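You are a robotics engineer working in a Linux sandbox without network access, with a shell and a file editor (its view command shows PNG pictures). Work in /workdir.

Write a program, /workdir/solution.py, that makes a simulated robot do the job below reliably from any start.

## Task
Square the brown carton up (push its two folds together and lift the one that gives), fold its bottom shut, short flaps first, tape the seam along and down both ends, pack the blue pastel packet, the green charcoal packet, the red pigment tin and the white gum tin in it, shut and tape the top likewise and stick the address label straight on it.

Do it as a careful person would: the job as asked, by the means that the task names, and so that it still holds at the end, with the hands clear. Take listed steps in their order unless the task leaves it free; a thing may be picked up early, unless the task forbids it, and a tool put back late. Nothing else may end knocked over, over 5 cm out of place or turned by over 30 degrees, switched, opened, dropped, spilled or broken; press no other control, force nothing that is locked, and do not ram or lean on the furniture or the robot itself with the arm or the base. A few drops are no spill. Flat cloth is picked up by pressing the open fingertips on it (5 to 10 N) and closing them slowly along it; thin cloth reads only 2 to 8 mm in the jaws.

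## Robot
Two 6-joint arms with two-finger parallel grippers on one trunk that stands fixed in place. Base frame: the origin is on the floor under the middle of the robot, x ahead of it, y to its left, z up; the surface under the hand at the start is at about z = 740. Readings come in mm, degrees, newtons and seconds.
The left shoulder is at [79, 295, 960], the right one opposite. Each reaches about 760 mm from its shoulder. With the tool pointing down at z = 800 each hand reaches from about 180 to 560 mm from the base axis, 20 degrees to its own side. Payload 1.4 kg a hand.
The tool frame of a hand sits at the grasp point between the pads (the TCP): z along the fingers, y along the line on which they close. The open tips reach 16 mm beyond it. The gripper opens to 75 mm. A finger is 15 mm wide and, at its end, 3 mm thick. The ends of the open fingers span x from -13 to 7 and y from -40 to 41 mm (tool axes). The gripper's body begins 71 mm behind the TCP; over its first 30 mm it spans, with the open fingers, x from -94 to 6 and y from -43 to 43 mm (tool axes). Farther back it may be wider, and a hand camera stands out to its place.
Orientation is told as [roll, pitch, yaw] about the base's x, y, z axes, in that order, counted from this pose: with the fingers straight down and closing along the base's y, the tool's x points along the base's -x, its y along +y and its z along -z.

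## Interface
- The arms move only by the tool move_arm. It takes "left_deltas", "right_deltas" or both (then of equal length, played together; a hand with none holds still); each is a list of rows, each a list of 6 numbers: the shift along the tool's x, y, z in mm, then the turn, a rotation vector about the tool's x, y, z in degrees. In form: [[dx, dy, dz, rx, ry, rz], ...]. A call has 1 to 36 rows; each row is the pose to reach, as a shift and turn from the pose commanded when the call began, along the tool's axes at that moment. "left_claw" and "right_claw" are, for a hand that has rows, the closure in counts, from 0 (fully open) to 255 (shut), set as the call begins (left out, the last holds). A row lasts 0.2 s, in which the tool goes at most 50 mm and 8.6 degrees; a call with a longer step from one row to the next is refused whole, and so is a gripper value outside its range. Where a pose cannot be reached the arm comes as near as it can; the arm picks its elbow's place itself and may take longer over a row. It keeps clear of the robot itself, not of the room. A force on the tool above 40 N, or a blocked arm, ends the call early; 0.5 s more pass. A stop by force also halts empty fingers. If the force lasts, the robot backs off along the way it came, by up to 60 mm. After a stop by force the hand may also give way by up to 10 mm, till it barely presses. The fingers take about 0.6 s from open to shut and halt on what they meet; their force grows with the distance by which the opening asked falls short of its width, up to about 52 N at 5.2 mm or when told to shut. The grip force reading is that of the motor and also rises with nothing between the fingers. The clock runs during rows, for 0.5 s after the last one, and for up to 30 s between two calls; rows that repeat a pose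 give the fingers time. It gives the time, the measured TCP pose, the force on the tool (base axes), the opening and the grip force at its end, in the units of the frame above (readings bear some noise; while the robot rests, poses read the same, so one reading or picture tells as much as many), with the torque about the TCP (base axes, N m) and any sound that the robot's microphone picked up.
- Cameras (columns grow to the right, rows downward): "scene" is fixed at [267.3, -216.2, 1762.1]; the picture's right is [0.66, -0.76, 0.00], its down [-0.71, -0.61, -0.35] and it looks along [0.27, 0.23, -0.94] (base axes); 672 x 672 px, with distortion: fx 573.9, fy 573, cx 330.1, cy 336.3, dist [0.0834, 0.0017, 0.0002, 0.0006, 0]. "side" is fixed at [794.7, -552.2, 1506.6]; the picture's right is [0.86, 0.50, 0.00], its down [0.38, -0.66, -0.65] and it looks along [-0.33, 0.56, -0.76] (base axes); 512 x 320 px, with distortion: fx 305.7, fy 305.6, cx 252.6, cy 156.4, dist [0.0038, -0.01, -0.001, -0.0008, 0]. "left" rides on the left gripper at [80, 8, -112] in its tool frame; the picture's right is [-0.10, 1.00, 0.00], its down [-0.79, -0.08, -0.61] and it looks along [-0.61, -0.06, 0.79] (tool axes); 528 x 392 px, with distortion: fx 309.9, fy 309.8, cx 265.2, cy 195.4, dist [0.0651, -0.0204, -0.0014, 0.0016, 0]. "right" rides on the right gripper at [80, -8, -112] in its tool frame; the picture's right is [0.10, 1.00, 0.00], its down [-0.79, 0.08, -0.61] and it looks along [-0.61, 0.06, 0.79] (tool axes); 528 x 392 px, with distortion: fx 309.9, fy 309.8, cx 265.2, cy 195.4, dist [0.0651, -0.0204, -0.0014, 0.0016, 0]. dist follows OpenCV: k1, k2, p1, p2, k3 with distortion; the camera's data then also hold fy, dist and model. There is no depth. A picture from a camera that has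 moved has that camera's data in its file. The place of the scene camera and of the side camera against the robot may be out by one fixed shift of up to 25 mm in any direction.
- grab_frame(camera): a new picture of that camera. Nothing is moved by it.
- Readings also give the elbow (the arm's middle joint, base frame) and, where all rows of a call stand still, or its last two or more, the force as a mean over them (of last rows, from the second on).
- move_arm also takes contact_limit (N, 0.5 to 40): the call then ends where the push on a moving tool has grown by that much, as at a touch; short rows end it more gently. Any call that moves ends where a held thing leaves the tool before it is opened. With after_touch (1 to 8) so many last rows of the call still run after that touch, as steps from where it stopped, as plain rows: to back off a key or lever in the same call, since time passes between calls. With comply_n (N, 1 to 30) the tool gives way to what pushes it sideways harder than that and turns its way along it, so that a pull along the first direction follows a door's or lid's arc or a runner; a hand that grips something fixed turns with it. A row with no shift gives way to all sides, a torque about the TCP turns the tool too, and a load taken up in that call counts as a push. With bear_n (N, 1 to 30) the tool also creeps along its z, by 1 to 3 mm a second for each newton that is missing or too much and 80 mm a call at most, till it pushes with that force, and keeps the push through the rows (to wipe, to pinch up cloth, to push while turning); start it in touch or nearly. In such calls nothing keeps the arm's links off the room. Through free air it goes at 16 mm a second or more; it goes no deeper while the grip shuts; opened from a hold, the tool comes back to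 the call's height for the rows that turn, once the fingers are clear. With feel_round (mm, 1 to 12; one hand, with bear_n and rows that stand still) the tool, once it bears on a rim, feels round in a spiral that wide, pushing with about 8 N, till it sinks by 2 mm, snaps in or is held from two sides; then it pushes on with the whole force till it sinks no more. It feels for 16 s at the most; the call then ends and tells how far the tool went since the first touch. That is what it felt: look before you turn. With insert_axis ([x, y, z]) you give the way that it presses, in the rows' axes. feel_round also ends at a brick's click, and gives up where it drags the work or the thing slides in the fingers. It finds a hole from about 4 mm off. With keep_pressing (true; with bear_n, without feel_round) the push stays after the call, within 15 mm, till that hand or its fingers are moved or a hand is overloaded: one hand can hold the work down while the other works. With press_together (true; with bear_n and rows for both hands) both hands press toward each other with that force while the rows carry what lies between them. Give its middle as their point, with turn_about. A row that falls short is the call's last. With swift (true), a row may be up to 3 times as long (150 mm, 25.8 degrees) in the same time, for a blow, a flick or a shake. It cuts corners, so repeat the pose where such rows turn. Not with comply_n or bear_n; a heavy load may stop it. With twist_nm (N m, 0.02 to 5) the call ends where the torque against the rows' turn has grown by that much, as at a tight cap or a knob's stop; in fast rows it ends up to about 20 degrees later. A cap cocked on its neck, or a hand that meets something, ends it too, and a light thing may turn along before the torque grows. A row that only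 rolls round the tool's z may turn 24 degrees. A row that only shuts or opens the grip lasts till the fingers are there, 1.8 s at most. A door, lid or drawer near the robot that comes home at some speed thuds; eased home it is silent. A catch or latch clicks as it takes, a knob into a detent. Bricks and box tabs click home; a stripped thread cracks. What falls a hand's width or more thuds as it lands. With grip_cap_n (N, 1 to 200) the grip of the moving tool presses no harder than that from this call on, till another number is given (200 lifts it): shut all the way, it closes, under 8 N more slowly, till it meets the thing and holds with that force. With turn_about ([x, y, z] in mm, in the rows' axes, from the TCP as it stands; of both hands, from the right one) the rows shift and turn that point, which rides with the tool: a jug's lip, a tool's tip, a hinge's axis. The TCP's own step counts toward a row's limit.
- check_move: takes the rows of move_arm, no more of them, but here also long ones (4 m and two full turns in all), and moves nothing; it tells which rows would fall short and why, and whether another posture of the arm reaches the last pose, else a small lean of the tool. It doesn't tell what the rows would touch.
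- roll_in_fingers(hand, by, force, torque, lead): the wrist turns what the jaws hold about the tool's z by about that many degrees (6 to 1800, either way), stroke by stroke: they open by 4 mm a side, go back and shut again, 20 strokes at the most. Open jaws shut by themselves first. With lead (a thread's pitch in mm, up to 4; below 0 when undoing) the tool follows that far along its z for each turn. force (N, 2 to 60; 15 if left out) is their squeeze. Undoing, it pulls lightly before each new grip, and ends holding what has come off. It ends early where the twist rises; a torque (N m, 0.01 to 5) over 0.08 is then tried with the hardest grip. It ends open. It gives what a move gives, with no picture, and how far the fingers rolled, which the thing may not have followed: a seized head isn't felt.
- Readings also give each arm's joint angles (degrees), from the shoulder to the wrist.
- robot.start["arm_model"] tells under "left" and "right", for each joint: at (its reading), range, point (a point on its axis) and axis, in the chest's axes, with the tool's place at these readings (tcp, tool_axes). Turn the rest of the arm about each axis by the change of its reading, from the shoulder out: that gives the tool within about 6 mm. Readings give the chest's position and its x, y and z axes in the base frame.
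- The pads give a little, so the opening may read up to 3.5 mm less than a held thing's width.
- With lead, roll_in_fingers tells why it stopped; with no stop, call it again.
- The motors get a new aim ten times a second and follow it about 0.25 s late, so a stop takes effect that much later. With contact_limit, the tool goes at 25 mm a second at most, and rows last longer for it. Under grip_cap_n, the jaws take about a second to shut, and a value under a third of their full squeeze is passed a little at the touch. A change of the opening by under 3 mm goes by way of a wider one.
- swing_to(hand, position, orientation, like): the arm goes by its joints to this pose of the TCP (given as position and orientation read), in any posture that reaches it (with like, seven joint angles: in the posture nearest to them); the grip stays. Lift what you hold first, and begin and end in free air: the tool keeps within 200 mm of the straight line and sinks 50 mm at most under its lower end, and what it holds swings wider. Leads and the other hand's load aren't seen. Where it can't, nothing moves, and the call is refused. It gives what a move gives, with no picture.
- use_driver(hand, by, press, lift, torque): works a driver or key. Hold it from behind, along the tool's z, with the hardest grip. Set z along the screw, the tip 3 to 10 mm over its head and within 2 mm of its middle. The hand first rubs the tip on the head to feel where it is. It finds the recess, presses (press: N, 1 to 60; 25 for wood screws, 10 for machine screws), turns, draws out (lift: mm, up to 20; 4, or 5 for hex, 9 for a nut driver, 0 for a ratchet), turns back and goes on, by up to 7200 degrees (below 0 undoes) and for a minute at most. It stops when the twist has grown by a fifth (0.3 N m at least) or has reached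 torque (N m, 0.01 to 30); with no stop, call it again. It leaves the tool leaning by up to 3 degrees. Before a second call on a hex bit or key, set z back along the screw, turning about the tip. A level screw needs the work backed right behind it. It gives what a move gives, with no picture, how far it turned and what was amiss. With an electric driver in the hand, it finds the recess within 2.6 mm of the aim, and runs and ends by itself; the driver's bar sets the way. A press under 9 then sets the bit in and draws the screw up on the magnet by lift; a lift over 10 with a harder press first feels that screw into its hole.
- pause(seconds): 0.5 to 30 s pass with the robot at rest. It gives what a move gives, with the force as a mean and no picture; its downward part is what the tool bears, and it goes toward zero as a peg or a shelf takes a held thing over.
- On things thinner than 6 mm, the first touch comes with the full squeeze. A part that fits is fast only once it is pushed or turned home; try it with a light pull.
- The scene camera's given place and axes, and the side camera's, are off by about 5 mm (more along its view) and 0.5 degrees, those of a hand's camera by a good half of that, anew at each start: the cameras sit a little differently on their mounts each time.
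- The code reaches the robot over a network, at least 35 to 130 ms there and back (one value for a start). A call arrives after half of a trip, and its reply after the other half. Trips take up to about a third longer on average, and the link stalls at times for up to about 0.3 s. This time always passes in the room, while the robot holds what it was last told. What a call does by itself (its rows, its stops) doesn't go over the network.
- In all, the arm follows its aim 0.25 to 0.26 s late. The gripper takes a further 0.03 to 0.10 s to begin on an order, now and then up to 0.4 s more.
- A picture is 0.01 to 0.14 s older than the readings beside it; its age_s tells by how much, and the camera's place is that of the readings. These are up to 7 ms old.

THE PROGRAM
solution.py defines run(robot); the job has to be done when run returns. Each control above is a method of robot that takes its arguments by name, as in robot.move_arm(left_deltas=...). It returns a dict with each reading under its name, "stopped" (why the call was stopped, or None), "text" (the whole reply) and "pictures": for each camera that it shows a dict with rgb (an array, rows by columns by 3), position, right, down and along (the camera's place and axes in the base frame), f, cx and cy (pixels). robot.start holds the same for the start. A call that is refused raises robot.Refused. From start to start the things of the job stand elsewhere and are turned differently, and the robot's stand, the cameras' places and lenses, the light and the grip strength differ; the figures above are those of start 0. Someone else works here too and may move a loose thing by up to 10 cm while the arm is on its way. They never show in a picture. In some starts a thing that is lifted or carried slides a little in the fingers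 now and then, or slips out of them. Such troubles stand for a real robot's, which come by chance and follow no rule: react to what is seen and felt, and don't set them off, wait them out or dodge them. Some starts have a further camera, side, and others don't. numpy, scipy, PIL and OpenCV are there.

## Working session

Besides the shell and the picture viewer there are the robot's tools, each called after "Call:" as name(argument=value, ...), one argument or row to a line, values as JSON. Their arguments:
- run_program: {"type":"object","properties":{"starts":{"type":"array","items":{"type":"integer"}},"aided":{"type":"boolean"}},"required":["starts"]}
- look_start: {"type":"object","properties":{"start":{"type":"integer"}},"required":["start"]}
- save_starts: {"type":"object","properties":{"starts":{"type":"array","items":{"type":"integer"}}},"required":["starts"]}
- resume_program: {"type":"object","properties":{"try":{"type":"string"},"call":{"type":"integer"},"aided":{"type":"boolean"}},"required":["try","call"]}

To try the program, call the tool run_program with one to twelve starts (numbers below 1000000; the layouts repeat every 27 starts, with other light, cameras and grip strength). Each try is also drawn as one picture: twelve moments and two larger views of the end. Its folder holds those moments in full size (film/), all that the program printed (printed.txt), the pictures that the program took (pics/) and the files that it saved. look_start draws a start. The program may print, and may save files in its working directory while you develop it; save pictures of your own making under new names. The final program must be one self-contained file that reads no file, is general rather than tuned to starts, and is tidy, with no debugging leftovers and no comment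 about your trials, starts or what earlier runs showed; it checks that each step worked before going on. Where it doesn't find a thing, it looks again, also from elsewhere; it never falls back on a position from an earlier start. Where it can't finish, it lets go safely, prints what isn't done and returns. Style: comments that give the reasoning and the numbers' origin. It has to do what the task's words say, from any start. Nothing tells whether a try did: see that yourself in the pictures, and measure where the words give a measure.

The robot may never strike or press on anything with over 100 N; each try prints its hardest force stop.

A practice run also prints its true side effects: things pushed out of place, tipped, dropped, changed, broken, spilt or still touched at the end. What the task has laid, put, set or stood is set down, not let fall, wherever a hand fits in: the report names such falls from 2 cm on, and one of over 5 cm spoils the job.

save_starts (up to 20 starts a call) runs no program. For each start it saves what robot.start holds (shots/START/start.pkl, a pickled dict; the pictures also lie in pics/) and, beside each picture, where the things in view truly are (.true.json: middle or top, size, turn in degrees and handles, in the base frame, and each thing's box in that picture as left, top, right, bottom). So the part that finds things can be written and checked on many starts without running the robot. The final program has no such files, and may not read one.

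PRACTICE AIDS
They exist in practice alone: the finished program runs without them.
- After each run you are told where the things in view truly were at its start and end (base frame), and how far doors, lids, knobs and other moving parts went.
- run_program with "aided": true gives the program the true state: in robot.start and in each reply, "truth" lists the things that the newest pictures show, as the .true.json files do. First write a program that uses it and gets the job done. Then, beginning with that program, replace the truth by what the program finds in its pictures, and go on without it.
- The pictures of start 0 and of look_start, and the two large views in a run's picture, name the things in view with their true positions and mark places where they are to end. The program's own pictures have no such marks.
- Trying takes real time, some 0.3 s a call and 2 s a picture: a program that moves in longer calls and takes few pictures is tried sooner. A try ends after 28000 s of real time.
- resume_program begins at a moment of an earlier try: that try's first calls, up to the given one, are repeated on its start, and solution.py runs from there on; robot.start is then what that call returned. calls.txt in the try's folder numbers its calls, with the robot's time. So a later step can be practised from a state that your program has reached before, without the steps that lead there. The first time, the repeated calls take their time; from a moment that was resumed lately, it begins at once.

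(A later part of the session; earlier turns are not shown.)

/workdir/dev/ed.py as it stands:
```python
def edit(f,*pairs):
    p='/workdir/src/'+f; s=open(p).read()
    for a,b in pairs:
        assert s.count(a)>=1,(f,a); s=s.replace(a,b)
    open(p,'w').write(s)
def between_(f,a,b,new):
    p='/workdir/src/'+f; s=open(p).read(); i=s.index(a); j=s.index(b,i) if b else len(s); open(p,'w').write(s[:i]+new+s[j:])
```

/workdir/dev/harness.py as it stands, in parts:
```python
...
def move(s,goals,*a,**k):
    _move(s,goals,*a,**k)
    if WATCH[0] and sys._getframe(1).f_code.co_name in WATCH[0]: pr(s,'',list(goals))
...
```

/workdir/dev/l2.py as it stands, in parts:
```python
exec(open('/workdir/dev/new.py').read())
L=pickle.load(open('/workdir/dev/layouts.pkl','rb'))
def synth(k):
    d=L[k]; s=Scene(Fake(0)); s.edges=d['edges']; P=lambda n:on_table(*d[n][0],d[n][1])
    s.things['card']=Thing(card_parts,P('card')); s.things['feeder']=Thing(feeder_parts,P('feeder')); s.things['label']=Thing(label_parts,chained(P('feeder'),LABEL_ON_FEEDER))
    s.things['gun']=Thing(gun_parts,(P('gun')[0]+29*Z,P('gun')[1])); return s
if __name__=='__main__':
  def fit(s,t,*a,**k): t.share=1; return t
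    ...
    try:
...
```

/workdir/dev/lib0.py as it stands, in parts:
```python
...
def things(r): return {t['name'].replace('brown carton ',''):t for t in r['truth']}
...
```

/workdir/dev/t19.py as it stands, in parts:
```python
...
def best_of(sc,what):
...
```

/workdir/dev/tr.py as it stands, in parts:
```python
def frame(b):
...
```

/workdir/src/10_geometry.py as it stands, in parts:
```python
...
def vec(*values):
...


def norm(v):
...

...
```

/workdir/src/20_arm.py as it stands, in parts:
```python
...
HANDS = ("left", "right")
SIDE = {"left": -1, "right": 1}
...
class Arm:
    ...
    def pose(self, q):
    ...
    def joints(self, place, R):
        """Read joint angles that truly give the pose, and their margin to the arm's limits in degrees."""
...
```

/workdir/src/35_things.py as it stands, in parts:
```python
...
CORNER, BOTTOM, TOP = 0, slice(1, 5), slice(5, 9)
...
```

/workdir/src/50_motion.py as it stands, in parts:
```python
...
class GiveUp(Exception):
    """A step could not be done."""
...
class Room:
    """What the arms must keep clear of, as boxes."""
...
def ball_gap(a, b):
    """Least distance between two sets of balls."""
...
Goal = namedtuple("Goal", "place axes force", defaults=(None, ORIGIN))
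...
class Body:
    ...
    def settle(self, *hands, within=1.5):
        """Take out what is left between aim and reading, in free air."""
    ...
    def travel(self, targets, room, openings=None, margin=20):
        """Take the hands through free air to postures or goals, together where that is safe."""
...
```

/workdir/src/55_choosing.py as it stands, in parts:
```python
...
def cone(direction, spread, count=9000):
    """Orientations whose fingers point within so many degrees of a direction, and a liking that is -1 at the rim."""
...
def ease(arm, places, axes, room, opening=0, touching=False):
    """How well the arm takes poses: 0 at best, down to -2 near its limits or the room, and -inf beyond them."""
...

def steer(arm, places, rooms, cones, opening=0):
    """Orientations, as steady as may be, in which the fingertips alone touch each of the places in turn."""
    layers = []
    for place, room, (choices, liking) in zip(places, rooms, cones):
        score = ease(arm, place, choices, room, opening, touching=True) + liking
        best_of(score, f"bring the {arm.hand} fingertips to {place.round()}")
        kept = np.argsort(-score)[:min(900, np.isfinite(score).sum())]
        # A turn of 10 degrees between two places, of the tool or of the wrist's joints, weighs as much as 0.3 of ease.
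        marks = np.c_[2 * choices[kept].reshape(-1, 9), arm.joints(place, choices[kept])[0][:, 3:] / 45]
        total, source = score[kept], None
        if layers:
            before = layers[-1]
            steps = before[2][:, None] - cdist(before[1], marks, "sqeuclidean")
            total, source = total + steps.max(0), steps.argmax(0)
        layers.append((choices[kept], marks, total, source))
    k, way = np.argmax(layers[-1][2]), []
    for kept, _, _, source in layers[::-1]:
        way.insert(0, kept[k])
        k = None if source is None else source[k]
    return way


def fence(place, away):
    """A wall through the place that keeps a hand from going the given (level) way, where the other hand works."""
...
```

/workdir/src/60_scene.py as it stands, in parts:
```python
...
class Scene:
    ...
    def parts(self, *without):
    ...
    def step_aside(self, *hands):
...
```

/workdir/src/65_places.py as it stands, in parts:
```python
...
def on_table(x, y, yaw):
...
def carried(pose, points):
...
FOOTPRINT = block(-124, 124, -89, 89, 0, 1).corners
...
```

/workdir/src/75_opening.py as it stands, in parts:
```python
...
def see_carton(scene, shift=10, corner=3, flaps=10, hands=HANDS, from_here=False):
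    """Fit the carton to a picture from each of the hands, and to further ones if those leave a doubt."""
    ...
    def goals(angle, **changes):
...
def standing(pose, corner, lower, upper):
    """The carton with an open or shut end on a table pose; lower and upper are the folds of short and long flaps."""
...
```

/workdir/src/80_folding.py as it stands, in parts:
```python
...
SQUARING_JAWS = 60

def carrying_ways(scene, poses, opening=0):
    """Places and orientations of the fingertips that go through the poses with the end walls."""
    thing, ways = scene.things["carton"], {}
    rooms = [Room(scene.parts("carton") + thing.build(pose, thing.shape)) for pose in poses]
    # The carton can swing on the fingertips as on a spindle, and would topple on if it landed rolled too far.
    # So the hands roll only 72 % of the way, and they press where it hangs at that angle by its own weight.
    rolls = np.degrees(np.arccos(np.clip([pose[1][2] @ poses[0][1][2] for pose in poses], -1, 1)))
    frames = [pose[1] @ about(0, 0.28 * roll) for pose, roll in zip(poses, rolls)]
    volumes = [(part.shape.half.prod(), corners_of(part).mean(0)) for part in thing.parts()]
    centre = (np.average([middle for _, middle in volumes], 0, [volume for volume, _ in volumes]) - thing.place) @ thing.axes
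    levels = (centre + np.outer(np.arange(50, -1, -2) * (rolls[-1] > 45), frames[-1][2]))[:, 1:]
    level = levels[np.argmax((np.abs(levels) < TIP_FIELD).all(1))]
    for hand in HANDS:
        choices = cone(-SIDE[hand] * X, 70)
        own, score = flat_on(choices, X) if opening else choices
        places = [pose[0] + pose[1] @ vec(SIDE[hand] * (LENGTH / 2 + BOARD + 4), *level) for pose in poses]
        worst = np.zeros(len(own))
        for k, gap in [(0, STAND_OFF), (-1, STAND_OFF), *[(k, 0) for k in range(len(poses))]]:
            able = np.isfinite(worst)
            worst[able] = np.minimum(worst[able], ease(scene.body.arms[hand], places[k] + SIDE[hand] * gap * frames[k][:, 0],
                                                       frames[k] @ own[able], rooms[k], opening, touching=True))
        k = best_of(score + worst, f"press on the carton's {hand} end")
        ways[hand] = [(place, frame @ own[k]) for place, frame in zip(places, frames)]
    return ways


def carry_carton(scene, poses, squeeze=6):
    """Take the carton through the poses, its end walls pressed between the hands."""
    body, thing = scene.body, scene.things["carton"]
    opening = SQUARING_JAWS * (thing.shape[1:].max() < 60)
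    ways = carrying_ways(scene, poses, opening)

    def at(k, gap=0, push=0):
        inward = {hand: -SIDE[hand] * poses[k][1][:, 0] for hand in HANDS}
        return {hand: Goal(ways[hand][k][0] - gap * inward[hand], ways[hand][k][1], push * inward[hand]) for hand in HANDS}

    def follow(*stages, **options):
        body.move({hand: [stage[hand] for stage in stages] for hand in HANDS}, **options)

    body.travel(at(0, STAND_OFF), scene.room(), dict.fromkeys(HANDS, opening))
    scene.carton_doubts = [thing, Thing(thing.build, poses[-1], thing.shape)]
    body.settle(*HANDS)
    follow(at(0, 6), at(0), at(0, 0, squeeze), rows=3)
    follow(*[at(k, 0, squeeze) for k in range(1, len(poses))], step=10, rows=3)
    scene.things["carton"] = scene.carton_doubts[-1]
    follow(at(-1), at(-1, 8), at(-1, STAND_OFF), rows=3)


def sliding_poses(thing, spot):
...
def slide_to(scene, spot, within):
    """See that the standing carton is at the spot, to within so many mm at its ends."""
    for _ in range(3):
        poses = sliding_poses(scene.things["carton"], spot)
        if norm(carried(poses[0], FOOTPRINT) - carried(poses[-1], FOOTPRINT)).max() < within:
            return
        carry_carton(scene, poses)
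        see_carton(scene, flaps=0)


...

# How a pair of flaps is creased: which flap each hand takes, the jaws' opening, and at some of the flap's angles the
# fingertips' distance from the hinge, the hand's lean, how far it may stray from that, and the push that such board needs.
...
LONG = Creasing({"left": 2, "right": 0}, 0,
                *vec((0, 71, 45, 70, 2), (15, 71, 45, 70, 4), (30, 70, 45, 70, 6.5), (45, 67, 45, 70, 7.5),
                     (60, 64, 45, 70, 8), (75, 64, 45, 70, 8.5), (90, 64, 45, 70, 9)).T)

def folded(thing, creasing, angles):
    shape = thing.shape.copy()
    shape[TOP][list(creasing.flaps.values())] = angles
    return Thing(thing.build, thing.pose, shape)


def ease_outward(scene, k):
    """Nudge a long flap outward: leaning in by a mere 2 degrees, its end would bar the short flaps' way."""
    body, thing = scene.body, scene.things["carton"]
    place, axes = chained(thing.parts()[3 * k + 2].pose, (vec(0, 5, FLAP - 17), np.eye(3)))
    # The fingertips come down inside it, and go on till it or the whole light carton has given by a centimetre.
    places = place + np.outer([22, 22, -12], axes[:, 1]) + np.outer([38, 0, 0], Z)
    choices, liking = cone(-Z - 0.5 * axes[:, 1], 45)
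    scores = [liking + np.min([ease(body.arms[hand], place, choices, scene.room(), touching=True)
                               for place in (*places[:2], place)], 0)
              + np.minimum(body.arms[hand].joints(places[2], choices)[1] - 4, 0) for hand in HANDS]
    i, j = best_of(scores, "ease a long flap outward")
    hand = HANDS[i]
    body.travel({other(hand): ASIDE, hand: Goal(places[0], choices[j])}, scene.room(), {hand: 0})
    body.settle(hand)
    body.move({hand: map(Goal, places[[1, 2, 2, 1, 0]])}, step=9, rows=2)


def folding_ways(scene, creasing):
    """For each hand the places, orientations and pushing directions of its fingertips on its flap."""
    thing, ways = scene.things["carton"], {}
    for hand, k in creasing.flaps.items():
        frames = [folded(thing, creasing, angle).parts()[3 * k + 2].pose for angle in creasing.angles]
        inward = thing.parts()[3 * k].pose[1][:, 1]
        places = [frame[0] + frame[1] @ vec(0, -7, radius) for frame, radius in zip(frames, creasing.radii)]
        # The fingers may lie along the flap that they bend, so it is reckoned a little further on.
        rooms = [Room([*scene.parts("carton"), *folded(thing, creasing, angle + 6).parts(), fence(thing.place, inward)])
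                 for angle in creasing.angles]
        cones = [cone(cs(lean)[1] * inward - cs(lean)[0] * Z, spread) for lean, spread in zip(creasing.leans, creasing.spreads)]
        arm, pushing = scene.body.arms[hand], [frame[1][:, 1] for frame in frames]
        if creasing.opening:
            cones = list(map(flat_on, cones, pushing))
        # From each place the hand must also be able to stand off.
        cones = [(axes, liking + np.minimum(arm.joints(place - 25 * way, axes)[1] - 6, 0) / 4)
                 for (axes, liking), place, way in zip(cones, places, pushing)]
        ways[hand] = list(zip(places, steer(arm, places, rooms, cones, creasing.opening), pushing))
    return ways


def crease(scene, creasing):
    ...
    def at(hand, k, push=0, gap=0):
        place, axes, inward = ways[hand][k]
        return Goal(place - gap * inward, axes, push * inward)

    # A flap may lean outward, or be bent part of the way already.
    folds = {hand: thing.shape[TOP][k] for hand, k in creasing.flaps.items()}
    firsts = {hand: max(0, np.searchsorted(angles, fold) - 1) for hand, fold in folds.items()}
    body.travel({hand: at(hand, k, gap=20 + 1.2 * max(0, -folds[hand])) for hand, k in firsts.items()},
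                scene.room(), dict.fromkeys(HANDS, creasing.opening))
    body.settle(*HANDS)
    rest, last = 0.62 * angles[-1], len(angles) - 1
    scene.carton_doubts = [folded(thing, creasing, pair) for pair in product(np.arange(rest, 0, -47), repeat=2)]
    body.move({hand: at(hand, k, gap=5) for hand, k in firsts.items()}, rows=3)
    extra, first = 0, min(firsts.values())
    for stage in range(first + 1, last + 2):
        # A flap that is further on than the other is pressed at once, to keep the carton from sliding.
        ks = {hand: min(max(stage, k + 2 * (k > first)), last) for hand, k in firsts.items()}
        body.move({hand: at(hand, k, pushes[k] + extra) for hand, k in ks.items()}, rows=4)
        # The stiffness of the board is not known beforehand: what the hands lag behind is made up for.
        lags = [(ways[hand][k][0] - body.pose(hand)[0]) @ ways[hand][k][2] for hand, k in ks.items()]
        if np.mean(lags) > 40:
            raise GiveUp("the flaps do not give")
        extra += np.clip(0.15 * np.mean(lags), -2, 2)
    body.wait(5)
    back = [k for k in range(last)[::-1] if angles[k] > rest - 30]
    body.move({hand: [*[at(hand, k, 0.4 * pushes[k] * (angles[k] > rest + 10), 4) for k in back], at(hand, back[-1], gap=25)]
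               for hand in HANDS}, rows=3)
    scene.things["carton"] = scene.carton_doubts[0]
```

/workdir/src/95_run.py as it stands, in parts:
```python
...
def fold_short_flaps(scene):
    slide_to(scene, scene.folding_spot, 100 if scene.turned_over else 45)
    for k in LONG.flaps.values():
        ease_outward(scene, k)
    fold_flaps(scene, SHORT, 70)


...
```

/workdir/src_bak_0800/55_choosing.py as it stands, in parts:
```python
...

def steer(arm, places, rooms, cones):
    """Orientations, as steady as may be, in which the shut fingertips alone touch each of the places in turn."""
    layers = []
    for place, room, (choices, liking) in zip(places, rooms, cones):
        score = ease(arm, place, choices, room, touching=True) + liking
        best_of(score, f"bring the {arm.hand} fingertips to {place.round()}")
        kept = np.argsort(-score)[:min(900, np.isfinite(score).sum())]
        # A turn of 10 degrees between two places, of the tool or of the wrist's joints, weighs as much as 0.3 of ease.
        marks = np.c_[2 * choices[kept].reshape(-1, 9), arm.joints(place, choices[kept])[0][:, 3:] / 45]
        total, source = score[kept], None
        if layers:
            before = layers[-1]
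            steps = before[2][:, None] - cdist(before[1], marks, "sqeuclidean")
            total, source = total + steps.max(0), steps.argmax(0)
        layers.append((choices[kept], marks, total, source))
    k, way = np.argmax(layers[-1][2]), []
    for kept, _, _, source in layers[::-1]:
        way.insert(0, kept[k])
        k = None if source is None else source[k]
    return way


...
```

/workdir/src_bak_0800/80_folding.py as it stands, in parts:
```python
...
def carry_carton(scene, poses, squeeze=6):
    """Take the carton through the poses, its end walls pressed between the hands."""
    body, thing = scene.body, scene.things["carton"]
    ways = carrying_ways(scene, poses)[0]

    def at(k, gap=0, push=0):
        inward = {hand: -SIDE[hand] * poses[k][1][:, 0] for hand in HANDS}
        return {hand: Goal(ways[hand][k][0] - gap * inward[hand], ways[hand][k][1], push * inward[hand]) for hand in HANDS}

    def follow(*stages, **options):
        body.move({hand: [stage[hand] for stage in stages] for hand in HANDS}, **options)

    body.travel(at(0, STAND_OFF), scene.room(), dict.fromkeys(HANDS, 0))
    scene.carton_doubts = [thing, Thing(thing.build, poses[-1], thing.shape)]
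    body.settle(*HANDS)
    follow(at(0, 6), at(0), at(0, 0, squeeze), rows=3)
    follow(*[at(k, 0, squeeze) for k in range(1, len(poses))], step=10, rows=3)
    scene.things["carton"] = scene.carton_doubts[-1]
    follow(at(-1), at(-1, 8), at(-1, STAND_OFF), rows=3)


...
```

```bash
cd /workdir; cat > /tmp/e.py <<'E'
exec(open('/workdir/dev/ed.py').read())
old=open('/workdir/src_bak_0800/80_folding.py').read()
tables=old[old.index('# How a pair of flaps is creased'):old.index('def folded(')]
between_('80_folding.py','# How a pair of flaps is creased','def folded(',tables)
between_('80_folding.py','def ease_outward(','def folding_ways(','''def spreading_way(scene, hand, k):
    """The ease, and the goals, with which a hand comes down inside a long flap and bends it outward."""
    thing, places, rooms = scene.things["carton"], [], []
    inward = thing.parts()[3 * k].pose[1][:, 1]
    for angle, gap, up in ((0, 24, 45), (0, 24, 0), (0, 0, 0), (-14, 0, 0), (-27, 0, 0)):
        places.append(carried(folded(thing, LONG, angle).parts()[3 * k + 2].pose, vec(0, 6 + gap, 63 + up))[0])
        rooms.append(Room([*scene.parts("carton"), *folded(thing, LONG, angle - 6).parts(), fence(thing.place, inward)]))
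    choices, score = cone(-Z, 50)
    for place, room in zip(places, rooms):
        able = np.isfinite(score)
        score[able] += ease(scene.body.arms[hand], place, choices[able], room, touching=True) / 2
    return score.max(), [Goal(place, choices[score.argmax()], -push * inward) for place, push in zip(places, (0, 0, 1, 3, 5))]


def spread_long_flaps(scene):
    """Bend both long flaps a little outward: leaning in by a mere 2 degrees, their ends bar the short flaps' way."""
    body, thing = scene.body, scene.things["carton"]
    options = [{hand: spreading_way(scene, hand, k) for hand, k in zip(HANDS, ks)} for ks in ((0, 2), (2, 0))]
    ways = options[best_of([sum(way[0] for way in option.values()) for option in options], "spread the long flaps")[0]]
    body.travel({hand: goals[0] for hand, (_, goals) in ways.items()}, scene.room(), dict.fromkeys(HANDS, 0))
    body.settle(*HANDS)
    scene.carton_doubts = [folded(thing, LONG, -10)]
    body.move({hand: [goals[k] for k in (1, 2, 3, 4, 4, 2, 1, 0)] for hand, (_, goals) in ways.items()}, step=12, rows=3)
    scene.things["carton"] = scene.carton_doubts[0]
    see_carton(scene, flaps=6)


''')
edit('80_folding.py',
('''        arm, pushing = scene.body.arms[hand], [frame[1][:, 1] for frame in frames]
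        if creasing.opening:
            cones = list(map(flat_on, cones, pushing))
        # From each place the hand must also be able to stand off.
''','''        # From each place the hand must also be able to stand off.
        arm, pushing = scene.body.arms[hand], [frame[1][:, 1] for frame in frames]
'''),
('steer(arm, places, rooms, cones, creasing.opening)','steer(arm, places, rooms, cones)'),
('dict.fromkeys(HANDS, creasing.opening))','dict.fromkeys(HANDS, 0))'),
('''        lags = [(ways[hand][k][0] - body.pose(hand)[0]) @ ways[hand][k][2] for hand, k in ks.items()]
        if np.mean(lags) > 40:
            raise GiveUp("the flaps do not give")
        extra += np.clip(0.15 * np.mean(lags), -2, 2)
''','''        lags = np.array([ways[hand][k][0] - body.pose(hand)[0] for hand, k in ks.items()])
        if norm(lags).mean() > 32:
            raise GiveUp("the flaps do not give")
        extra += np.clip(0.15 * np.mean([lag @ ways[hand][k][2] for lag, (hand, k) in zip(lags, ks.items())]), -2, 2)
'''),
('''    opening = SQUARING_JAWS * (thing.shape[1:].max() < 60)
''','''    opening = SQUARING_JAWS * floppy(thing)
'''),
('''def carrying_ways(''','''def floppy(carton):
    return carton.shape[1:].max() < 60


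def carrying_ways('''),
('''    """See that the standing carton is at the spot, to within so many mm at its ends."""
    for _ in range(3):
        poses = sliding_poses(scene.things["carton"], spot)
        if norm(carried(poses[0], FOOTPRINT) - carried(poses[-1], FOOTPRINT)).max() < within:
            return
''','''    """See that the standing carton is square and at the spot, to within so many mm at its ends."""
    for _ in range(3):
        thing = scene.things["carton"]
        poses, skewed = sliding_poses(thing, spot), floppy(thing) and abs(thing.shape[CORNER] - 89) > 5
        if norm(carried(poses[0], FOOTPRINT) - carried(poses[-1], FOOTPRINT)).max() < within and not skewed:
            return
'''))
edit('55_choosing.py',('def steer(arm, places, rooms, cones, opening=0):','def steer(arm, places, rooms, cones):'),('ease(arm, place, choices, room, opening, touching=True)','ease(arm, place, choices, room, touching=True)'))
edit('95_run.py',('''    slide_to(scene, scene.folding_spot, 100 if scene.turned_over else 45)
    for k in LONG.flaps.values():
        ease_outward(scene, k)
''','''    within = 100 if scene.turned_over else 45
    slide_to(scene, scene.folding_spot, within)
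    if scene.things["carton"].shape[TOP][::2].max() > -5:
        spread_long_flaps(scene)
        slide_to(scene, scene.folding_spot, within + 10)
'''))
E
python /tmp/e.py; cat dev/t19.py; cat dev/g8.py; cat src/35_things.py | head -60; cat src/65_places.py
```

```text
__name__='x'; exec(open('/workdir/dev/l2.py').read())
def fit(s,t,*a,**k): t.share=1; return t
Eyes.fit=fit; Scene.picture=lambda s,h:s.first_views[h]; log=lambda *a:None
_q=Body.q; Body.q=lambda s,h:s.drives[h].aim if hasattr(s,'drives') else _q(s,h)
_b=best_of; SC=[]
def best_of(sc,what):
    k=_b(sc,what); SC.append((what,np.asarray(sc)[k],k)); return k
for k in (list(L) if len(sys.argv)<2 else map(int,sys.argv[1:])):
    s=synth(k); s.step_aside(*HANDS); x=max(390,s.edges[0]+92); fs=on_table(x,300-np.sqrt(520**2-(x-60)**2),-90); o='%2d x %d '%(k,x)
    for dy,lower,go in((-45,(0,0),0),(45,(0,0),0),(100,(90,90),0),(-60,(90,90),0)):
        s.step_aside(*HANDS); s.things['carton']=standing((fs[0]+dy*Y,fs[1]),88,lower,(0,0)); SC.clear()
        try:
            if go: carry_carton(s,sliding_poses(s.things['carton'],fs)); o+=' carry %s'%np.round([c[1] for c in SC],1); continue
            t=s.body.robot.t
            for j in LONG.flaps.values(): ease_outward(s,j)
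            o+=' | nudge %s %ds'%(' '.join('%s%.1f'%('LR'[c[2][0]],c[1]) for c in SC),s.body.robot.t-t); SC.clear()
            crease(s,SHORT); o+=' cr %.1f %.1f'%(min(c[1] for c in SC[:8]),min(c[1] for c in SC[8:]))
        except GiveUp as e: o+=' FAIL '+str(e)
    print(o,flush=True)
__name__='x'; exec(open('/workdir/dev/l2.py').read())
# whole job on an ideal robot
def fit(s,t,*a,**k): t.share=1; return t
Eyes.fit=fit; Scene.picture=lambda s,h:s.first_views[h]; Scene.holds=lambda s,h:True; log=lambda *a:None
_q=Body.q; Body.q=lambda s,h:s.drives[h].aim if hasattr(s,'drives') else _q(s,h); tape_shows=lambda *a:True
def dry(k,run):
    f=Fake(k); s=ck(run,'00',f)
    for h in HANDS: f.cmd[h]=s.body.drives[h].sent
    f.r=dict(s.body.reply); s.in_hand={}; s.lost={}; Drive.sure=True; Thing.faint=False; s.carton_doubts=[]; s.packed={}; choose_places(s)
    global stand_up; _m=Fake.move_arm
    def mv(s,**k):
        r=_m(s,**k)
        for h in HANDS: r[h+'_opening']=max(r[h+'_opening'],2)
        return r
    Fake.move_arm=mv
    for name,step in JOB[1:]:
        t=time.time(); attempt(s,step); print(name,round(f.t),round(time.time()-t),end='; ')
    return s
s=dry(0,'064_start21'); s.carton_doubts=[s.things['carton']]; recover(s)


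# The carton's own axes: x along the long walls, y from the front wall to the back wall, z from the
# bottom to the top.  The sizes are inner ones, as the walls hinge at their inner faces.
LENGTH, WIDTH, HEIGHT, BOARD, FLAP = 240.0, 170.0, 101.0, 3.5, 86.0
FLAT_CORNER = 2.0


def carton_side(length, hinge, slit):
    half = length / 2
    return (block(-half, half, -BOARD / 2, BOARD / 2, -hinge, hinge), hinge,
            block(slit - half, half - slit, -BOARD / 2, BOARD / 2, 0, FLAP))


# Front, right, back, left.  The short flaps hinge one board lower, so that the long ones lie on them.
SIDES = [carton_side(LENGTH, HEIGHT / 2, 4), carton_side(WIDTH, HEIGHT / 2 - BOARD, 3)] * 2
CORNER, BOTTOM, TOP = 0, slice(1, 5), slice(5, 9)


def carton_parts(pose, shape):
    """shape: the angle between the front and left walls, then the folds of the bottom and the top flaps."""
    corner = shape[CORNER]
    end = WIDTH / 2 * vec(*cs(corner), 0)
    walls = ((-end, 0), (LENGTH / 2 * X, corner), (end, 180), (-LENGTH / 2 * X, 180 + corner))
    parts = []
    for (middle, angle), (wall, hinge, flap), bottom, top in zip(walls, SIDES, shape[BOTTOM], shape[TOP]):
        R = rz(angle)
        frame = chained(pose, (middle - BOARD / 2 * R[:, 1], R))
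        parts += [Part(wall, frame, "brown"),
                  Part(flap, chained(frame, (-hinge * Z, about(0, bottom + 180))), "brown"),
                  Part(flap, chained(frame, (hinge * Z, about(0, -top))), "brown")]
    return parts


def lying_carton_parts(pose, shape):
    """The carton on its front wall.  The pose is that wall's middle on the table, x toward the right fold."""
    upright = chained(pose, (BOARD * Z, about(0, 90)))
    return carton_parts(chained(upright, (WIDTH / 2 * vec(*cs(shape[CORNER]), 0), np.eye(3))), shape)


def rigid(*pieces):
    """The build function of a thing made of fixed (shape, colour) pieces."""
    return lambda pose, shape: [Part(piece, pose, colour) for piece, colour in pieces]


# The goods, each from the middle of its foot; x runs along a packet.
GOODS = {"blue packet": rigid((block(-50, 50, -27, 27, 0, 24), "blue")),
         "green packet": rigid((block(-55, 55, -17, 17, 0, 22), "green")),
         "red tin": rigid((drum(0, 0, 24, 0, 42), None), (drum(0, 0, 23, 0, 29), "red"), (drum(0, 0, 24, 29, 41), "red"),
                          (drum(0, 0, 18.5, 41.8, 42.2), "white")),
         "white tin": rigid((drum(0, 0, 21, 0, 36), "pale"), (drum(0, 0, 21, 35.6, 36), "white"))}
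# The tape gun, from the middle of its roller: x from the handle to the nose, z up as it lies on its side.
gun_parts = rigid((block(-295, -168, 23, 44, -14.5, 14.5), "red"), (drum(-107, 60.5, 54, -24, 24), "orange"),
                  (drum(-107, 60.5, 37, 24, 24.4), "red"), (drum(-107, 60.5, 37, -24.4, -24), "red"),
                  (drum(0, 0, 11, 25, 25.4), "black"), (drum(0, 0, 11, -25.4, -25), "black"),
                  (block(-60, 12, -12, 30, -26, 26), None), (block(-185, -160, 40, 80, -29, -20), None))
GUN_HEIGHT = 29
# What shows only when the gun is held up: the steel plate on which it lies, and the tape round the roller.
gun_underside_parts = rigid((Prism([(-183, 15), (0, -6), (4, 2), (-75, 77), (-183, 77)], -29, -26), "pale"),
                            (Prism([(-53, 60), (-10.5, -6.5), (-5, -11.5), (3, -12), (10, -7), (12, 2)], -24, 24), "orange"))


# ---------------------------------------------------------------- where to work

def free_plan(outlines, edges=(0, 1000)):
    """A function that tells how far points are from the convex hulls of the outlines and from the table's edges."""
    free = ((PLAN[..., 0] > edges[0]) & (PLAN[..., 1] < edges[1])).astype(np.uint8)
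    for points in outlines:
        cv2.fillConvexPoly(free, cv2.convexHull(((points - PLAN[0, 0])[:, 1::-1] / CELL).round().astype(np.int32)), 0)
    distances = CELL * cv2.distanceTransform(free, cv2.DIST_L2, 5)

    def gap(points):
        cells = ((points - PLAN[0, 0])[..., :2] / CELL).round().astype(int).clip(0, np.array(free.shape) - 1)
        return distances[cells[..., 0], cells[..., 1]]
    return gap


def on_table(x, y, yaw):
    return np.stack(np.broadcast_arrays(x, y, TABLE), -1), rz(yaw)


def carried(pose, points):
    return pose[0][..., None, :] + points @ transposed(pose[1])


# The outline of the flat carton, and of that with room for a fingertip beside each fold.
FLAT_OUTLINE = vec(*[(x, y, 0) for x in np.linspace(-120, 290, 18) for y in (-137, 137)],
                   *[(x, y, 0) for x in (-120, 290) for y in np.linspace(-137, 137, 12)])
SQUARING_OUTLINE = np.vstack([FLAT_OUTLINE, [(x, y, 0) for x in (-175, 325) for y in (-40, 0, 40)]])
FOOTPRINT = block(-124, 124, -89, 89, 0, 1).corners


def squaring_merit(scene, poses):
    """How well the flat carton lies for both hands, and so that the right one can get at its bottom flaps after."""
    (x, y, _), yaw = poses[0].T, heading(poses[1][:, :, 0].T)
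    others, arms = scene.parts("carton", *GOODS), scene.body.arms
    model = Thing(lying_carton_parts, (ORIGIN, np.eye(3)), SOUGHT["carton"][0].shape)
    clear = free_plan([corners_of(part) for part in others])(carried(poses, SQUARING_OUTLINE)).min(-1)
    # Leaning outward, a gripper's body comes down low beside the carton.
    hands = np.min([ease(arms[hand], *chained(poses, fold_goal(model, hand, angle, out=out)[:2]), Room(others), touching=True)
                    for hand in HANDS for angle, out in ((0, 17), (0, 0), (85, 0))], 0)
    starts = [[part[0] for part in swing_up(squared(model), model.pose, along, 40)] for along in (-30, 0, 30)]
    lifting = np.max([ease(arms["right"], *chained(poses, start), Room(others)) for start in starts], 0)
    return (np.minimum(clear - 22, 0) / 10 + np.minimum(x - max(430, scene.edges[0] + 75), 0) / 25
            + hands.clip(min=-6) + lifting.clip(min=-3)
            - ((x - 440) / 70) ** 2 - ((y + 70) / 75) ** 2 - ((yaw + 88) / 14) ** 2)


def choose_places(scene):
    """Where the carton is squared, folded and taped, and where the left hand can reach down into it."""
    spots = on_table(*grid(np.arange(380, 500, 6.0), np.arange(-160, 30, 8.0), np.arange(-100, -69, 3.0)))
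    k = np.argmax(squaring_merit(scene, spots))
    scene.squaring_spot = spots[0][k], spots[1][k]
    scene.taping_spots = [choose_taping_spot(scene, lower) for lower in ((0, 0), (90, 90))]
    # Pointing straight down, the left hand reaches 470 mm from its shoulder; its end wall lies 120 mm nearer.
    x = max(390, scene.edges[0] + 92)
    scene.packing_spot, scene.folding_spot = (on_table(x, 300 - np.sqrt(max(0, reach ** 2 - (x - 60) ** 2)), -90)
                                              for reach in (440, 520))


def carton_zones(scene):
    """The parts of the table that the carton is going to pass over."""
    squaring = np.vstack([carried(pose, SQUARING_OUTLINE) for pose in (scene.squaring_spot, scene.things["carton"].pose)])
    spots = scene.folding_spot, scene.packing_spot, *scene.taping_spots
    working = np.vstack([carried(pose, FOOTPRINT) for pose in spots])
    return [squaring, working] if scene.things["carton"].build is lying_carton_parts else [working]
```

```bash
cd /workdir; python - <<'E'
s=open('dev/t19.py').read()
s=s.replace("for j in LONG.flaps.values(): ease_outward(s,j)","spread_long_flaps(s)").replace("""o+=' | nudge %s %ds'%(' '.join('%s%.1f'%('LR'[c[2][0]],c[1]) for c in SC),s.body.robot.t-t); SC.clear()""","""o+=' | spread %d %.1f %ds'%(SC[0][2][0],SC[0][1],s.body.robot.t-t); SC.clear()""")
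open('dev/t19.py','w').write(s)
E
(time python dev/t19.py 0 3 5 8 24 > /tmp/a.txt 2>&1) 2>&1 | grep real & python dev/t19.py 11 14 17 20 26 > /tmp/b.txt 2>&1; wait; cat /tmp/a.txt /tmp/b.txt
```

```text
real	0m11.147s
 0 x 390  FAIL no posture was found to spread the long flaps FAIL no posture was found to spread the long flaps FAIL no posture was found to spread the long flaps FAIL no posture was found to spread the long flaps
 3 x 390  FAIL no posture was found to spread the long flaps FAIL no posture was found to spread the long flaps FAIL no posture was found to spread the long flaps FAIL no posture was found to spread the long flaps
 5 x 478  FAIL no posture was found to spread the long flaps FAIL no posture was found to spread the long flaps FAIL no posture was found to spread the long flaps FAIL no posture was found to spread the long flaps
 8 x 390  FAIL no posture was found to spread the long flaps FAIL no posture was found to spread the long flaps FAIL no posture was found to spread the long flaps FAIL no posture was found to spread the long flaps
24 x 434  FAIL no posture was found to spread the long flaps FAIL no posture was found to spread the long flaps FAIL no posture was found to spread the long flaps FAIL no posture was found to spread the long flaps
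11 x 418  FAIL no posture was found to spread the long flaps FAIL no posture was found to spread the long flaps FAIL no posture was found to spread the long flaps FAIL no posture was found to spread the long flaps
14 x 390  FAIL no posture was found to spread the long flaps FAIL no posture was found to spread the long flaps FAIL no posture was found to spread the long flaps FAIL no posture was found to spread the long flaps
17 x 390  FAIL no posture was found to spread the long flaps FAIL no posture was found to spread the long flaps FAIL no posture was found to spread the long flaps FAIL no posture was found to spread the long flaps
20 x 390  FAIL no posture was found to spread the long flaps FAIL no posture was found to spread the long flaps FAIL no posture was found to spread the long flaps FAIL no posture was found to spread the long flaps
26 x 390  FAIL no posture was found to spread the long flaps FAIL no posture was found to spread the long flaps FAIL no posture was found to spread the long flaps FAIL no posture was found to spread the long flaps
```

```bash
cd /workdir; cat src/20_arm.py | sed -n 60,161p; cat > /tmp/d.py <<'E'
exec(open('/workdir/dev/t19.py').read().split('for k in (list')[0])
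s=synth(0); s.step_aside(*HANDS); x=390; fs=on_table(x,300-np.sqrt(520**2-(x-60)**2),-90)
thing=s.things['carton']=standing(fs,88,(0,0),(0,0))
for hand in HANDS:
  for k in (0,2):
    inward = thing.parts()[3 * k].pose[1][:, 1]; o=[]
    for angle, gap, up in ((0, 24, 45), (0, 24, 0), (0, 0, 0), (-14, 0, 0), (-27, 0, 0)):
        p=carried(folded(thing, LONG, angle).parts()[3 * k + 2].pose, vec(0, 6 + gap, 63 + up))[0]
        ch,sc=cone(-Z,60)
        o.append([np.isfinite(ease(s.body.arms[hand],p,ch,Room(r),touching=True)).sum() for r in ([],[fence(thing.place,inward)],folded(thing, LONG, angle - 6).parts(),[*folded(thing, LONG, angle - 6).parts(), fence(thing.place, inward)])])
    print(hand,k,p,np.array(o).tolist())
E
python /tmp/d.py
```

```text
    return np.stack([s * swing, q2, q3, pitch - q2 - q3, q5, q6], -1), UPPER_ARM + FOREARM - span


def torques(chain, point, force):
    """Joint torques in N m from a force at a point."""
    return (np.cross(chain.hinges, point[..., None, :] - chain.points) * np.asarray(force)[..., None, :]).sum(-1) / 1000


def gravity_torques(chain, load):
    """Torques from the arm's own weight (rough link weights in N) and from a load (weight, place in the tool)."""
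    P = chain.points
    total = torques(chain, chain.place + chain.axes @ vec(-35, 0, -100), -7 * Z)
    total += torques(chain, chain.place + chain.axes @ load[1], -load[0] * Z)
    for k, weight in ((4, 4.6), (3, 8.5), (2, 12.0)):
        total += torques(chain, (P[..., k - 1, :] + P[..., k, :]) / 2, -weight * Z) * (np.arange(6) < k)
    return total


NO_LOAD, NOTHING = (0.0, ORIGIN), np.zeros((0, 4))
# Where the hand cameras are said to sit, in the tool's axes.
MOUNT = {"left": (vec(80, 7.8, -111.5), from_rotvec(vec(-28.47, -31.35, 91.73))),
         "right": (vec(80, -7.8, -111.5), from_rotvec(vec(-30.55, -27.72, 81.14)))}
# The true hand lies off the read one.  The errors that explain this, to about 1 mm and 0.2 degrees:
# six joint offsets, shift and tilt of the arm's foot, shift and tilt of the camera, and the
# bending of joints 2 to 5 in degrees per N m.  Their usual values and spreads:
ERRORS = vec(0, 0, 0, 0, 0, 0, 0, 0, -3, 0, -0.8, 0, 0, 0, 0, 0, 0, 0, 0.06, 0.1, 0.2, 0.5)
ERROR_SPREAD = vec(1, 1, 1.2, 2.7, 2.7, 2.7, 11, 4, 4, 0.4, 0.5, 0.2, 1.8, 1.8, 1.8, 0.35, 0.35, 0.35,
                   0.05, 0.12, 0.3, 0.4)


def hand_balls(opening):
    """Balls (x, y, z, radius in the tool's axes) that cover the gripper and its camera, fingertips first."""
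    # For each distance from the tip: the radius, and the places along the finger's breadth.
    rows = ((4, 3, (-3, 4)), (14, 4, (-15, -6, 3)), (28, 5, (-29, -13, 2)), (43, 8, (-42, -21, -1)),
            (59, 11, (-68, -36, -4)))
    fingers = [(x, s * (opening / 2 + r - 1), 16 - t, r) for t, r, xs in rows for x in xs for s in (-1, 1)]
    plate = [(x, y, -81, 20) for x in (-74, -44, -14) for y in (-23, 23)]
    corners = [(x, y, z, 7) for x in (-87, -1) for y in (-36, 36) for z in (-67, -94)]
    motor = [(-44, 0, z, 33) for z in (-125, -165)]
    camera = [(15, 0, -122, 12), (45, 0, -122, 12), (82, 0, -120, 25)]
    return vec(*fingers, *plate, *corners, *motor, *camera)


TIP_BALLS = 10
TIP = vec(0, 0, 16)


class Arm:
    """One arm: its true geometry as far as it is known, and what it holds."""

    def __init__(self, hand):
        self.hand = hand
        self.errors = ERRORS.copy()
        self.opening = 75.0
        self.empty()

    def empty(self):
        self.point = TIP            # the point in the tool's axes that goals refer to
        self.load = NO_LOAD
        self.held = NOTHING         # balls that cover what it holds

    def bending(self, q, errors, load):
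        torque = gravity_torques(nominal_chain(self.hand, q), load)
        give = np.concatenate([0 * errors[..., :1], errors[..., 18:], 0 * errors[..., :1]], -1)
        # The last joints also have a little play, taken up on the side to which gravity pulls.
        return errors[..., :6] + give * torque + vec(0, 0, 0, 0.05, 0.1, 0.2) * np.tanh(torque / 0.05)

    def chain(self, q, errors=None, load=None):
        """The true arm at the read joint angles q."""
        errors = self.errors if errors is None else errors
        c = nominal_chain(self.hand, q + self.bending(q, errors, load or self.load))
        tilt, foot = from_rotvec(errors[..., 9:12]), shoulder(self.hand)
        shift = foot + errors[..., 6:9] - tilt @ foot
        return Chain(apply(tilt, c.place) + shift, tilt @ c.axes,
                     c.points @ transposed(tilt) + shift[..., None, :], c.hinges @ transposed(tilt))

    def pose(self, q):
        c = self.chain(q)
        return c.place + c.axes @ self.point, c.axes

    def camera(self, q, errors=None, load=None):
        errors = self.errors if errors is None else errors
        return stepped(chained(self.chain(q, errors, load), MOUNT[self.hand]), errors[..., 12:18])

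    def joints(self, place, R):
        """Read joint angles that truly give the pose, and their margin to the arm's limits in degrees."""
        back, foot = from_rotvec(self.errors[9:12]).T, shoulder(self.hand)
        place = (place - R @ self.point - foot - self.errors[6:9]) @ back.T + foot
        q, stretch = nominal_joints(self.hand, place, back @ R + 0 * place[..., None])
        q = q - self.bending(q - self.errors[:6], self.errors, self.load)
        return q, np.minimum(np.minimum(q - RANGE[:, 0], RANGE[:, 1] - q).min(-1), stretch / 2)

    def balls(self, q, opening=None):
        """Centres and radii of balls that cover the hand, what it holds and the arm."""
        c = self.chain(q)
        own = np.vstack([hand_balls(self.opening if opening is None else opening), self.held])
        P = c.points
        # The root of the upper arm is left out: it sits on the bench and can reach nothing else.
        links = [P[..., k, :] + t * (P[..., k + 1, :] - P[..., k, :])
                 for k, ts in ((1, (0.6, 0.8, 1)), (2, np.arange(1, 7) / 6), (3, (1,))) for t in ts]
        centres = np.concatenate([c.place[..., None, :] + own[:, :3] @ transposed(c.axes), np.stack(links, -2)], -2)
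        return centres, np.r_[own[:, 3], np.full(len(links), 42.0)]
left 0 [280.05 -98.9  985.86] [[1670, 871, 1606, 870], [1988, 988, 805, 276], [2056, 1261, 300, 24], [1963, 1317, 611, 255], [1876, 1340, 984, 691]]
left 2 [ 499.95 -104.84  985.86] [[961, 6, 866, 0], [1241, 10, 495, 0], [1067, 12, 492, 0], [971, 20, 600, 0], [894, 26, 563, 0]]
right 0 [280.05 -98.9  985.86] [[2413, 1539, 2293, 1494], [2878, 1679, 1266, 456], [2831, 2043, 424, 68], [2591, 2036, 845, 457], [2410, 1997, 1348, 1068]]
right 2 [ 499.95 -104.84  985.86] [[2092, 0, 1916, 0], [2433, 0, 1240, 0], [2332, 0, 1185, 0], [2245, 0, 1478, 0], [2174, 0, 1444, 0]]
```

```bash
cd /workdir; cat > /tmp/e.py <<'E'
exec(open('/workdir/dev/ed.py').read())
between_('80_folding.py','def spreading_way(','def folding_ways(','''def spreading_ways(scene, hand, k):
    """The best orientations for a hand to come down inside a long flap and bend it outward, their ease, and the goals."""
    thing, arm, goals = scene.things["carton"], scene.body.arms[hand], []
    choices, score = cone(-Z - 0.6 * SIDE[hand] * Y, 45)
    for angle, gap, up, push in ((0, 24, 45, 0), (0, 24, 0, 0), (0, 0, 0, 1), (-14, 0, 0, 3), (-27, 0, 0, 5)):
        frame = folded(thing, LONG, angle).parts()[3 * k + 2].pose
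        goals.append(Goal(carried(frame, vec(0, 6 + gap, 63 + up))[0], None, -push * frame[1][:, 1]))
        able, room = np.isfinite(score), Room(scene.parts("carton") + folded(thing, LONG, angle - 6).parts())
        score[able] += ease(arm, goals[-1].place, choices[able], room, touching=True) / 2
    best = np.argsort(-score)[:60]
    return choices[best], score[best], goals


def spread_long_flaps(scene):
    """Bend both long flaps a little outward: leaning in by a mere 2 degrees, their ends bar the short flaps' way."""
    body, thing = scene.body, scene.things["carton"]
    options, merits = [[spreading_ways(scene, hand, k) for hand, k in zip(HANDS, ks)] for ks in ((0, 2), (2, 0))], []
    for left, right in options:
        balls = [arm.balls(arm.joints(goals[1].place, axes)[0], 0) for arm, (axes, _, goals) in zip(body.arms.values(), (left, right))]
        apart = ball_gap((balls[0][0][:, None], balls[0][1]), balls[1])
        merits.append(left[1][:, None] + right[1] + np.where(apart > 20, np.minimum(apart / 30, 2), -np.inf))
    option, *picks = best_of(merits, "spread the long flaps")
    ways = {hand: [goal._replace(axes=axes[pick]) for goal in goals]
            for hand, (axes, _, goals), pick in zip(HANDS, options[option], picks)}
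    body.travel({hand: goals[0] for hand, goals in ways.items()}, scene.room(), dict.fromkeys(HANDS, 0))
    body.settle(*HANDS)
    scene.carton_doubts = [folded(thing, LONG, -10)]
    body.move({hand: [goals[k] for k in (1, 2, 3, 4, 4, 2, 1, 0)] for hand, goals in ways.items()}, step=12, rows=3)
    scene.things["carton"] = scene.carton_doubts[0]
    see_carton(scene, flaps=6)


''')
E
python /tmp/e.py; (time python dev/t19.py 0 3 5 8 24 > /tmp/a.txt 2>&1) 2>&1 | grep real & python dev/t19.py 11 14 17 20 26 > /tmp/b.txt 2>&1; wait; cat /tmp/a.txt /tmp/b.txt
```

```text
real	0m12.255s
 0 x 390  FAIL no posture was found to spread the long flaps FAIL no posture was found to spread the long flaps FAIL no posture was found to spread the long flaps FAIL no posture was found to spread the long flaps
 3 x 390  FAIL no posture was found to spread the long flaps FAIL no posture was found to spread the long flaps FAIL no posture was found to spread the long flaps FAIL no posture was found to spread the long flaps
 5 x 478  FAIL no posture was found to spread the long flaps FAIL no posture was found to spread the long flaps FAIL no posture was found to spread the long flaps FAIL no posture was found to spread the long flaps
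 8 x 390  FAIL no posture was found to spread the long flaps FAIL no posture was found to spread the long flaps FAIL no posture was found to spread the long flaps FAIL no posture was found to spread the long flaps
24 x 434  FAIL no posture was found to spread the long flaps FAIL no posture was found to spread the long flaps FAIL no posture was found to spread the long flaps FAIL no posture was found to spread the long flaps
11 x 418  FAIL no posture was found to spread the long flaps FAIL no posture was found to spread the long flaps FAIL no posture was found to spread the long flaps FAIL no posture was found to spread the long flaps
14 x 390  FAIL no posture was found to spread the long flaps FAIL no posture was found to spread the long flaps FAIL no posture was found to spread the long flaps FAIL no posture was found to spread the long flaps
17 x 390  FAIL no posture was found to spread the long flaps FAIL no posture was found to spread the long flaps FAIL no posture was found to spread the long flaps FAIL no posture was found to spread the long flaps
20 x 390  FAIL no posture was found to spread the long flaps FAIL no posture was found to spread the long flaps FAIL no posture was found to spread the long flaps FAIL no posture was found to spread the long flaps
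26 x 390  FAIL no posture was found to spread the long flaps FAIL no posture was found to spread the long flaps FAIL no posture was found to spread the long flaps FAIL no posture was found to spread the long flaps
```

```bash
cd /workdir; cat > /tmp/d.py <<'E'
exec(open('/workdir/dev/t19.py').read().split('for k in (list')[0])
s=synth(0); s.step_aside(*HANDS); body=s.body
for x in (390,478):
  fs=on_table(x,300-np.sqrt(520**2-(x-60)**2),-90)
  thing=s.things['carton']=standing(fs,88,(0,0),(0,0))
  for ks in ((0,2),(2,0)):
    left,right=[spreading_ways(s,h,k) for h,k in zip(HANDS,ks)]
    balls = [arm.balls(arm.joints(goals[1].place, axes)[0], 0) for arm, (axes, _, goals) in zip(body.arms.values(), (left, right))]
    apart = ball_gap((balls[0][0][:, None], balls[0][1]), balls[1])
    print(x,ks,left[1][[0,5,20,59]],right[1][[0,5,20,59]],apart.max(),left[0][0][:,2],right[0][0][:,2])
E
python /tmp/d.py
```

```text
390 (0, 2) [-inf -inf -inf -inf] [-0.43 -0.49 -0.57 -0.66] 72.53034972388836 [ 0.57  0.31 -0.76] [ 0.41 -0.21 -0.89]
390 (2, 0) [-inf -inf -inf -inf] [-1.36 -1.44 -1.89  -inf] 54.16155156600138 [ 0.57  0.31 -0.76] [ 0.03  0.22 -0.97]
478 (0, 2) [-inf -inf -inf -inf] [-1.41 -2.4   -inf  -inf] 43.33533571249956 [ 0.57  0.31 -0.76] [ 0.68 -0.24 -0.69]
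478 (2, 0) [-inf -inf -inf -inf] [-inf -inf -inf -inf] 56.84321886666413 [ 0.57  0.31 -0.76] [ 0.15 -0.9  -0.4 ]
```

```bash
cd /workdir; sed -i 's/cone(-Z - 0.6 \* SIDE\[hand\] \* Y, 45)/cone(-Z + 0.5 * SIDE[hand] * Y, 60)/; s/folded(thing, LONG, angle - 6).parts())$/folded(thing, LONG, angle - 4 - 5 * bool(push)).parts())/' src/80_folding.py; python /tmp/d.py; grep -n "^SIDE\|^HANDS" src/*.py
```

```text
390 (0, 2) [-0.   -0.01 -0.03 -0.12] [-0.01 -0.03 -0.06 -0.12] 52.59398471604963 [ 0.03 -0.49 -0.87] [ 0.1   0.51 -0.85]
390 (2, 0) [-0.07 -0.09 -0.15 -0.3 ] [-0.   -0.   -0.01 -0.06] 29.625499886651525 [ 0.17 -0.62 -0.77] [ 0.01  0.44 -0.9 ]
478 (0, 2) [-0.01 -0.03 -0.12 -0.37] [-0.13 -0.16 -0.23 -0.4 ] 31.431192302490857 [ 0.03 -0.54 -0.84] [ 0.33  0.56 -0.76]
478 (2, 0) [-0.15 -0.19 -0.27 -0.5 ] [-0.02 -0.03 -0.08 -0.25] 26.41217950099884 [ 0.32 -0.61 -0.72] [ 0.08  0.48 -0.87]
src/20_arm.py:5:HANDS = ("left", "right")
src/20_arm.py:6:SIDE = {"left": -1, "right": 1}
src/35_things.py:16:SIDES = [carton_side(LENGTH, HEIGHT / 2, 4), carton_side(WIDTH, HEIGHT / 2 - BOARD, 3)] * 2
```

```bash
cd /workdir; sed -i 's/cone(-Z + 0.5 \* SIDE\[hand\] \* Y, 60)/cone(-Z + 0.8 * SIDE[hand] * Y, 60)/' src/80_folding.py; python /tmp/d.py;  (time python dev/t19.py 0 3 5 8 24 > /tmp/a.txt 2>&1) 2>&1 | grep real & python dev/t19.py 11 14 17 20 26 > /tmp/b.txt 2>&1; wait; cat /tmp/a.txt /tmp/b.txt
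```

```text
390 (0, 2) [-0.   -0.   -0.01 -0.08] [-0.   -0.03 -0.07 -0.16] 63.03631403725757 [-0.01 -0.62 -0.78] [ 0.06  0.62 -0.78]
390 (2, 0) [-0.02 -0.05 -0.1  -0.31] [-0.   -0.   -0.01 -0.09] 34.630739557620934 [ 0.15 -0.67 -0.73] [-0.    0.62 -0.79]
478 (0, 2) [-0.   -0.01 -0.04 -0.39] [-0.07 -0.14 -0.25 -0.43] 28.063199783613207 [-0.01 -0.62 -0.79] [ 0.27  0.66 -0.71]
478 (2, 0) [-0.08 -0.16 -0.29 -0.59] [-0.01 -0.01 -0.08 -0.29] 31.981296941751637 [ 0.27 -0.67 -0.69] [-0.    0.69 -0.73]
real	1m41.241s
 0 x 390  | spread 0 1.8 16s cr -0.5 -0.3 | spread 0 1.8 14s cr -0.3 -0.3 | spread 0 1.7 15s cr -0.3 -0.3 | spread 0 2.0 17s cr -0.3 -0.3
 3 x 390  | spread 0 1.8 16s cr -0.5 -0.3 | spread 0 1.8 14s cr -0.3 -0.3 | spread 0 1.7 15s cr -0.3 -0.3 | spread 0 2.0 17s cr -0.3 -0.3
 5 x 478  | spread 0 0.5 20s cr -0.5 -0.3 | spread 0 0.6 16s cr -0.3 -0.4 | spread 1 1.3 15s cr -0.3 -0.6 | spread 1 0.8 16s cr -0.3 -0.3
 8 x 390  | spread 0 1.8 16s cr -0.5 -0.3 | spread 0 1.8 14s cr -0.3 -0.3 | spread 0 1.7 15s cr -0.3 -0.3 | spread 0 2.0 17s cr -0.3 -0.3
24 x 434  | spread 0 1.0 18s cr -0.5 -0.3 | spread 0 0.8 15s cr -0.3 -0.3 | spread 1 1.1 15s cr -0.3 -0.3 | spread 0 1.6 16s cr -0.3 -0.3
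11 x 418  | spread 0 1.3 18s cr -0.5 -0.3 | spread 1 0.9 15s cr -0.3 -0.3 | spread 1 1.6 15s cr -0.3 -0.3 | spread 0 2.0 16s cr -0.3 -0.3
14 x 390  | spread 0 1.8 16s cr -0.5 -0.3 | spread 0 1.8 14s cr -0.3 -0.3 | spread 0 1.7 15s cr -0.3 -0.3 | spread 0 2.0 17s cr -0.3 -0.3
17 x 390  | spread 0 1.8 16s cr -0.5 -0.3 | spread 0 1.8 14s cr -0.3 -0.3 | spread 0 1.7 15s cr -0.3 -0.3 | spread 0 2.0 17s cr -0.3 -0.3
20 x 390  | spread 0 1.8 16s cr -0.5 -0.3 | spread 0 1.8 14s cr -0.3 -0.3 | spread 0 1.7 15s cr -0.3 -0.3 | spread 0 2.0 17s cr -0.3 -0.3
26 x 390  | spread 0 1.8 16s cr -0.5 -0.3 | spread 0 1.8 14s cr -0.3 -0.3 | spread 0 1.7 15s cr -0.3 -0.3 | spread 0 2.0 17s cr -0.3 -0.3
```

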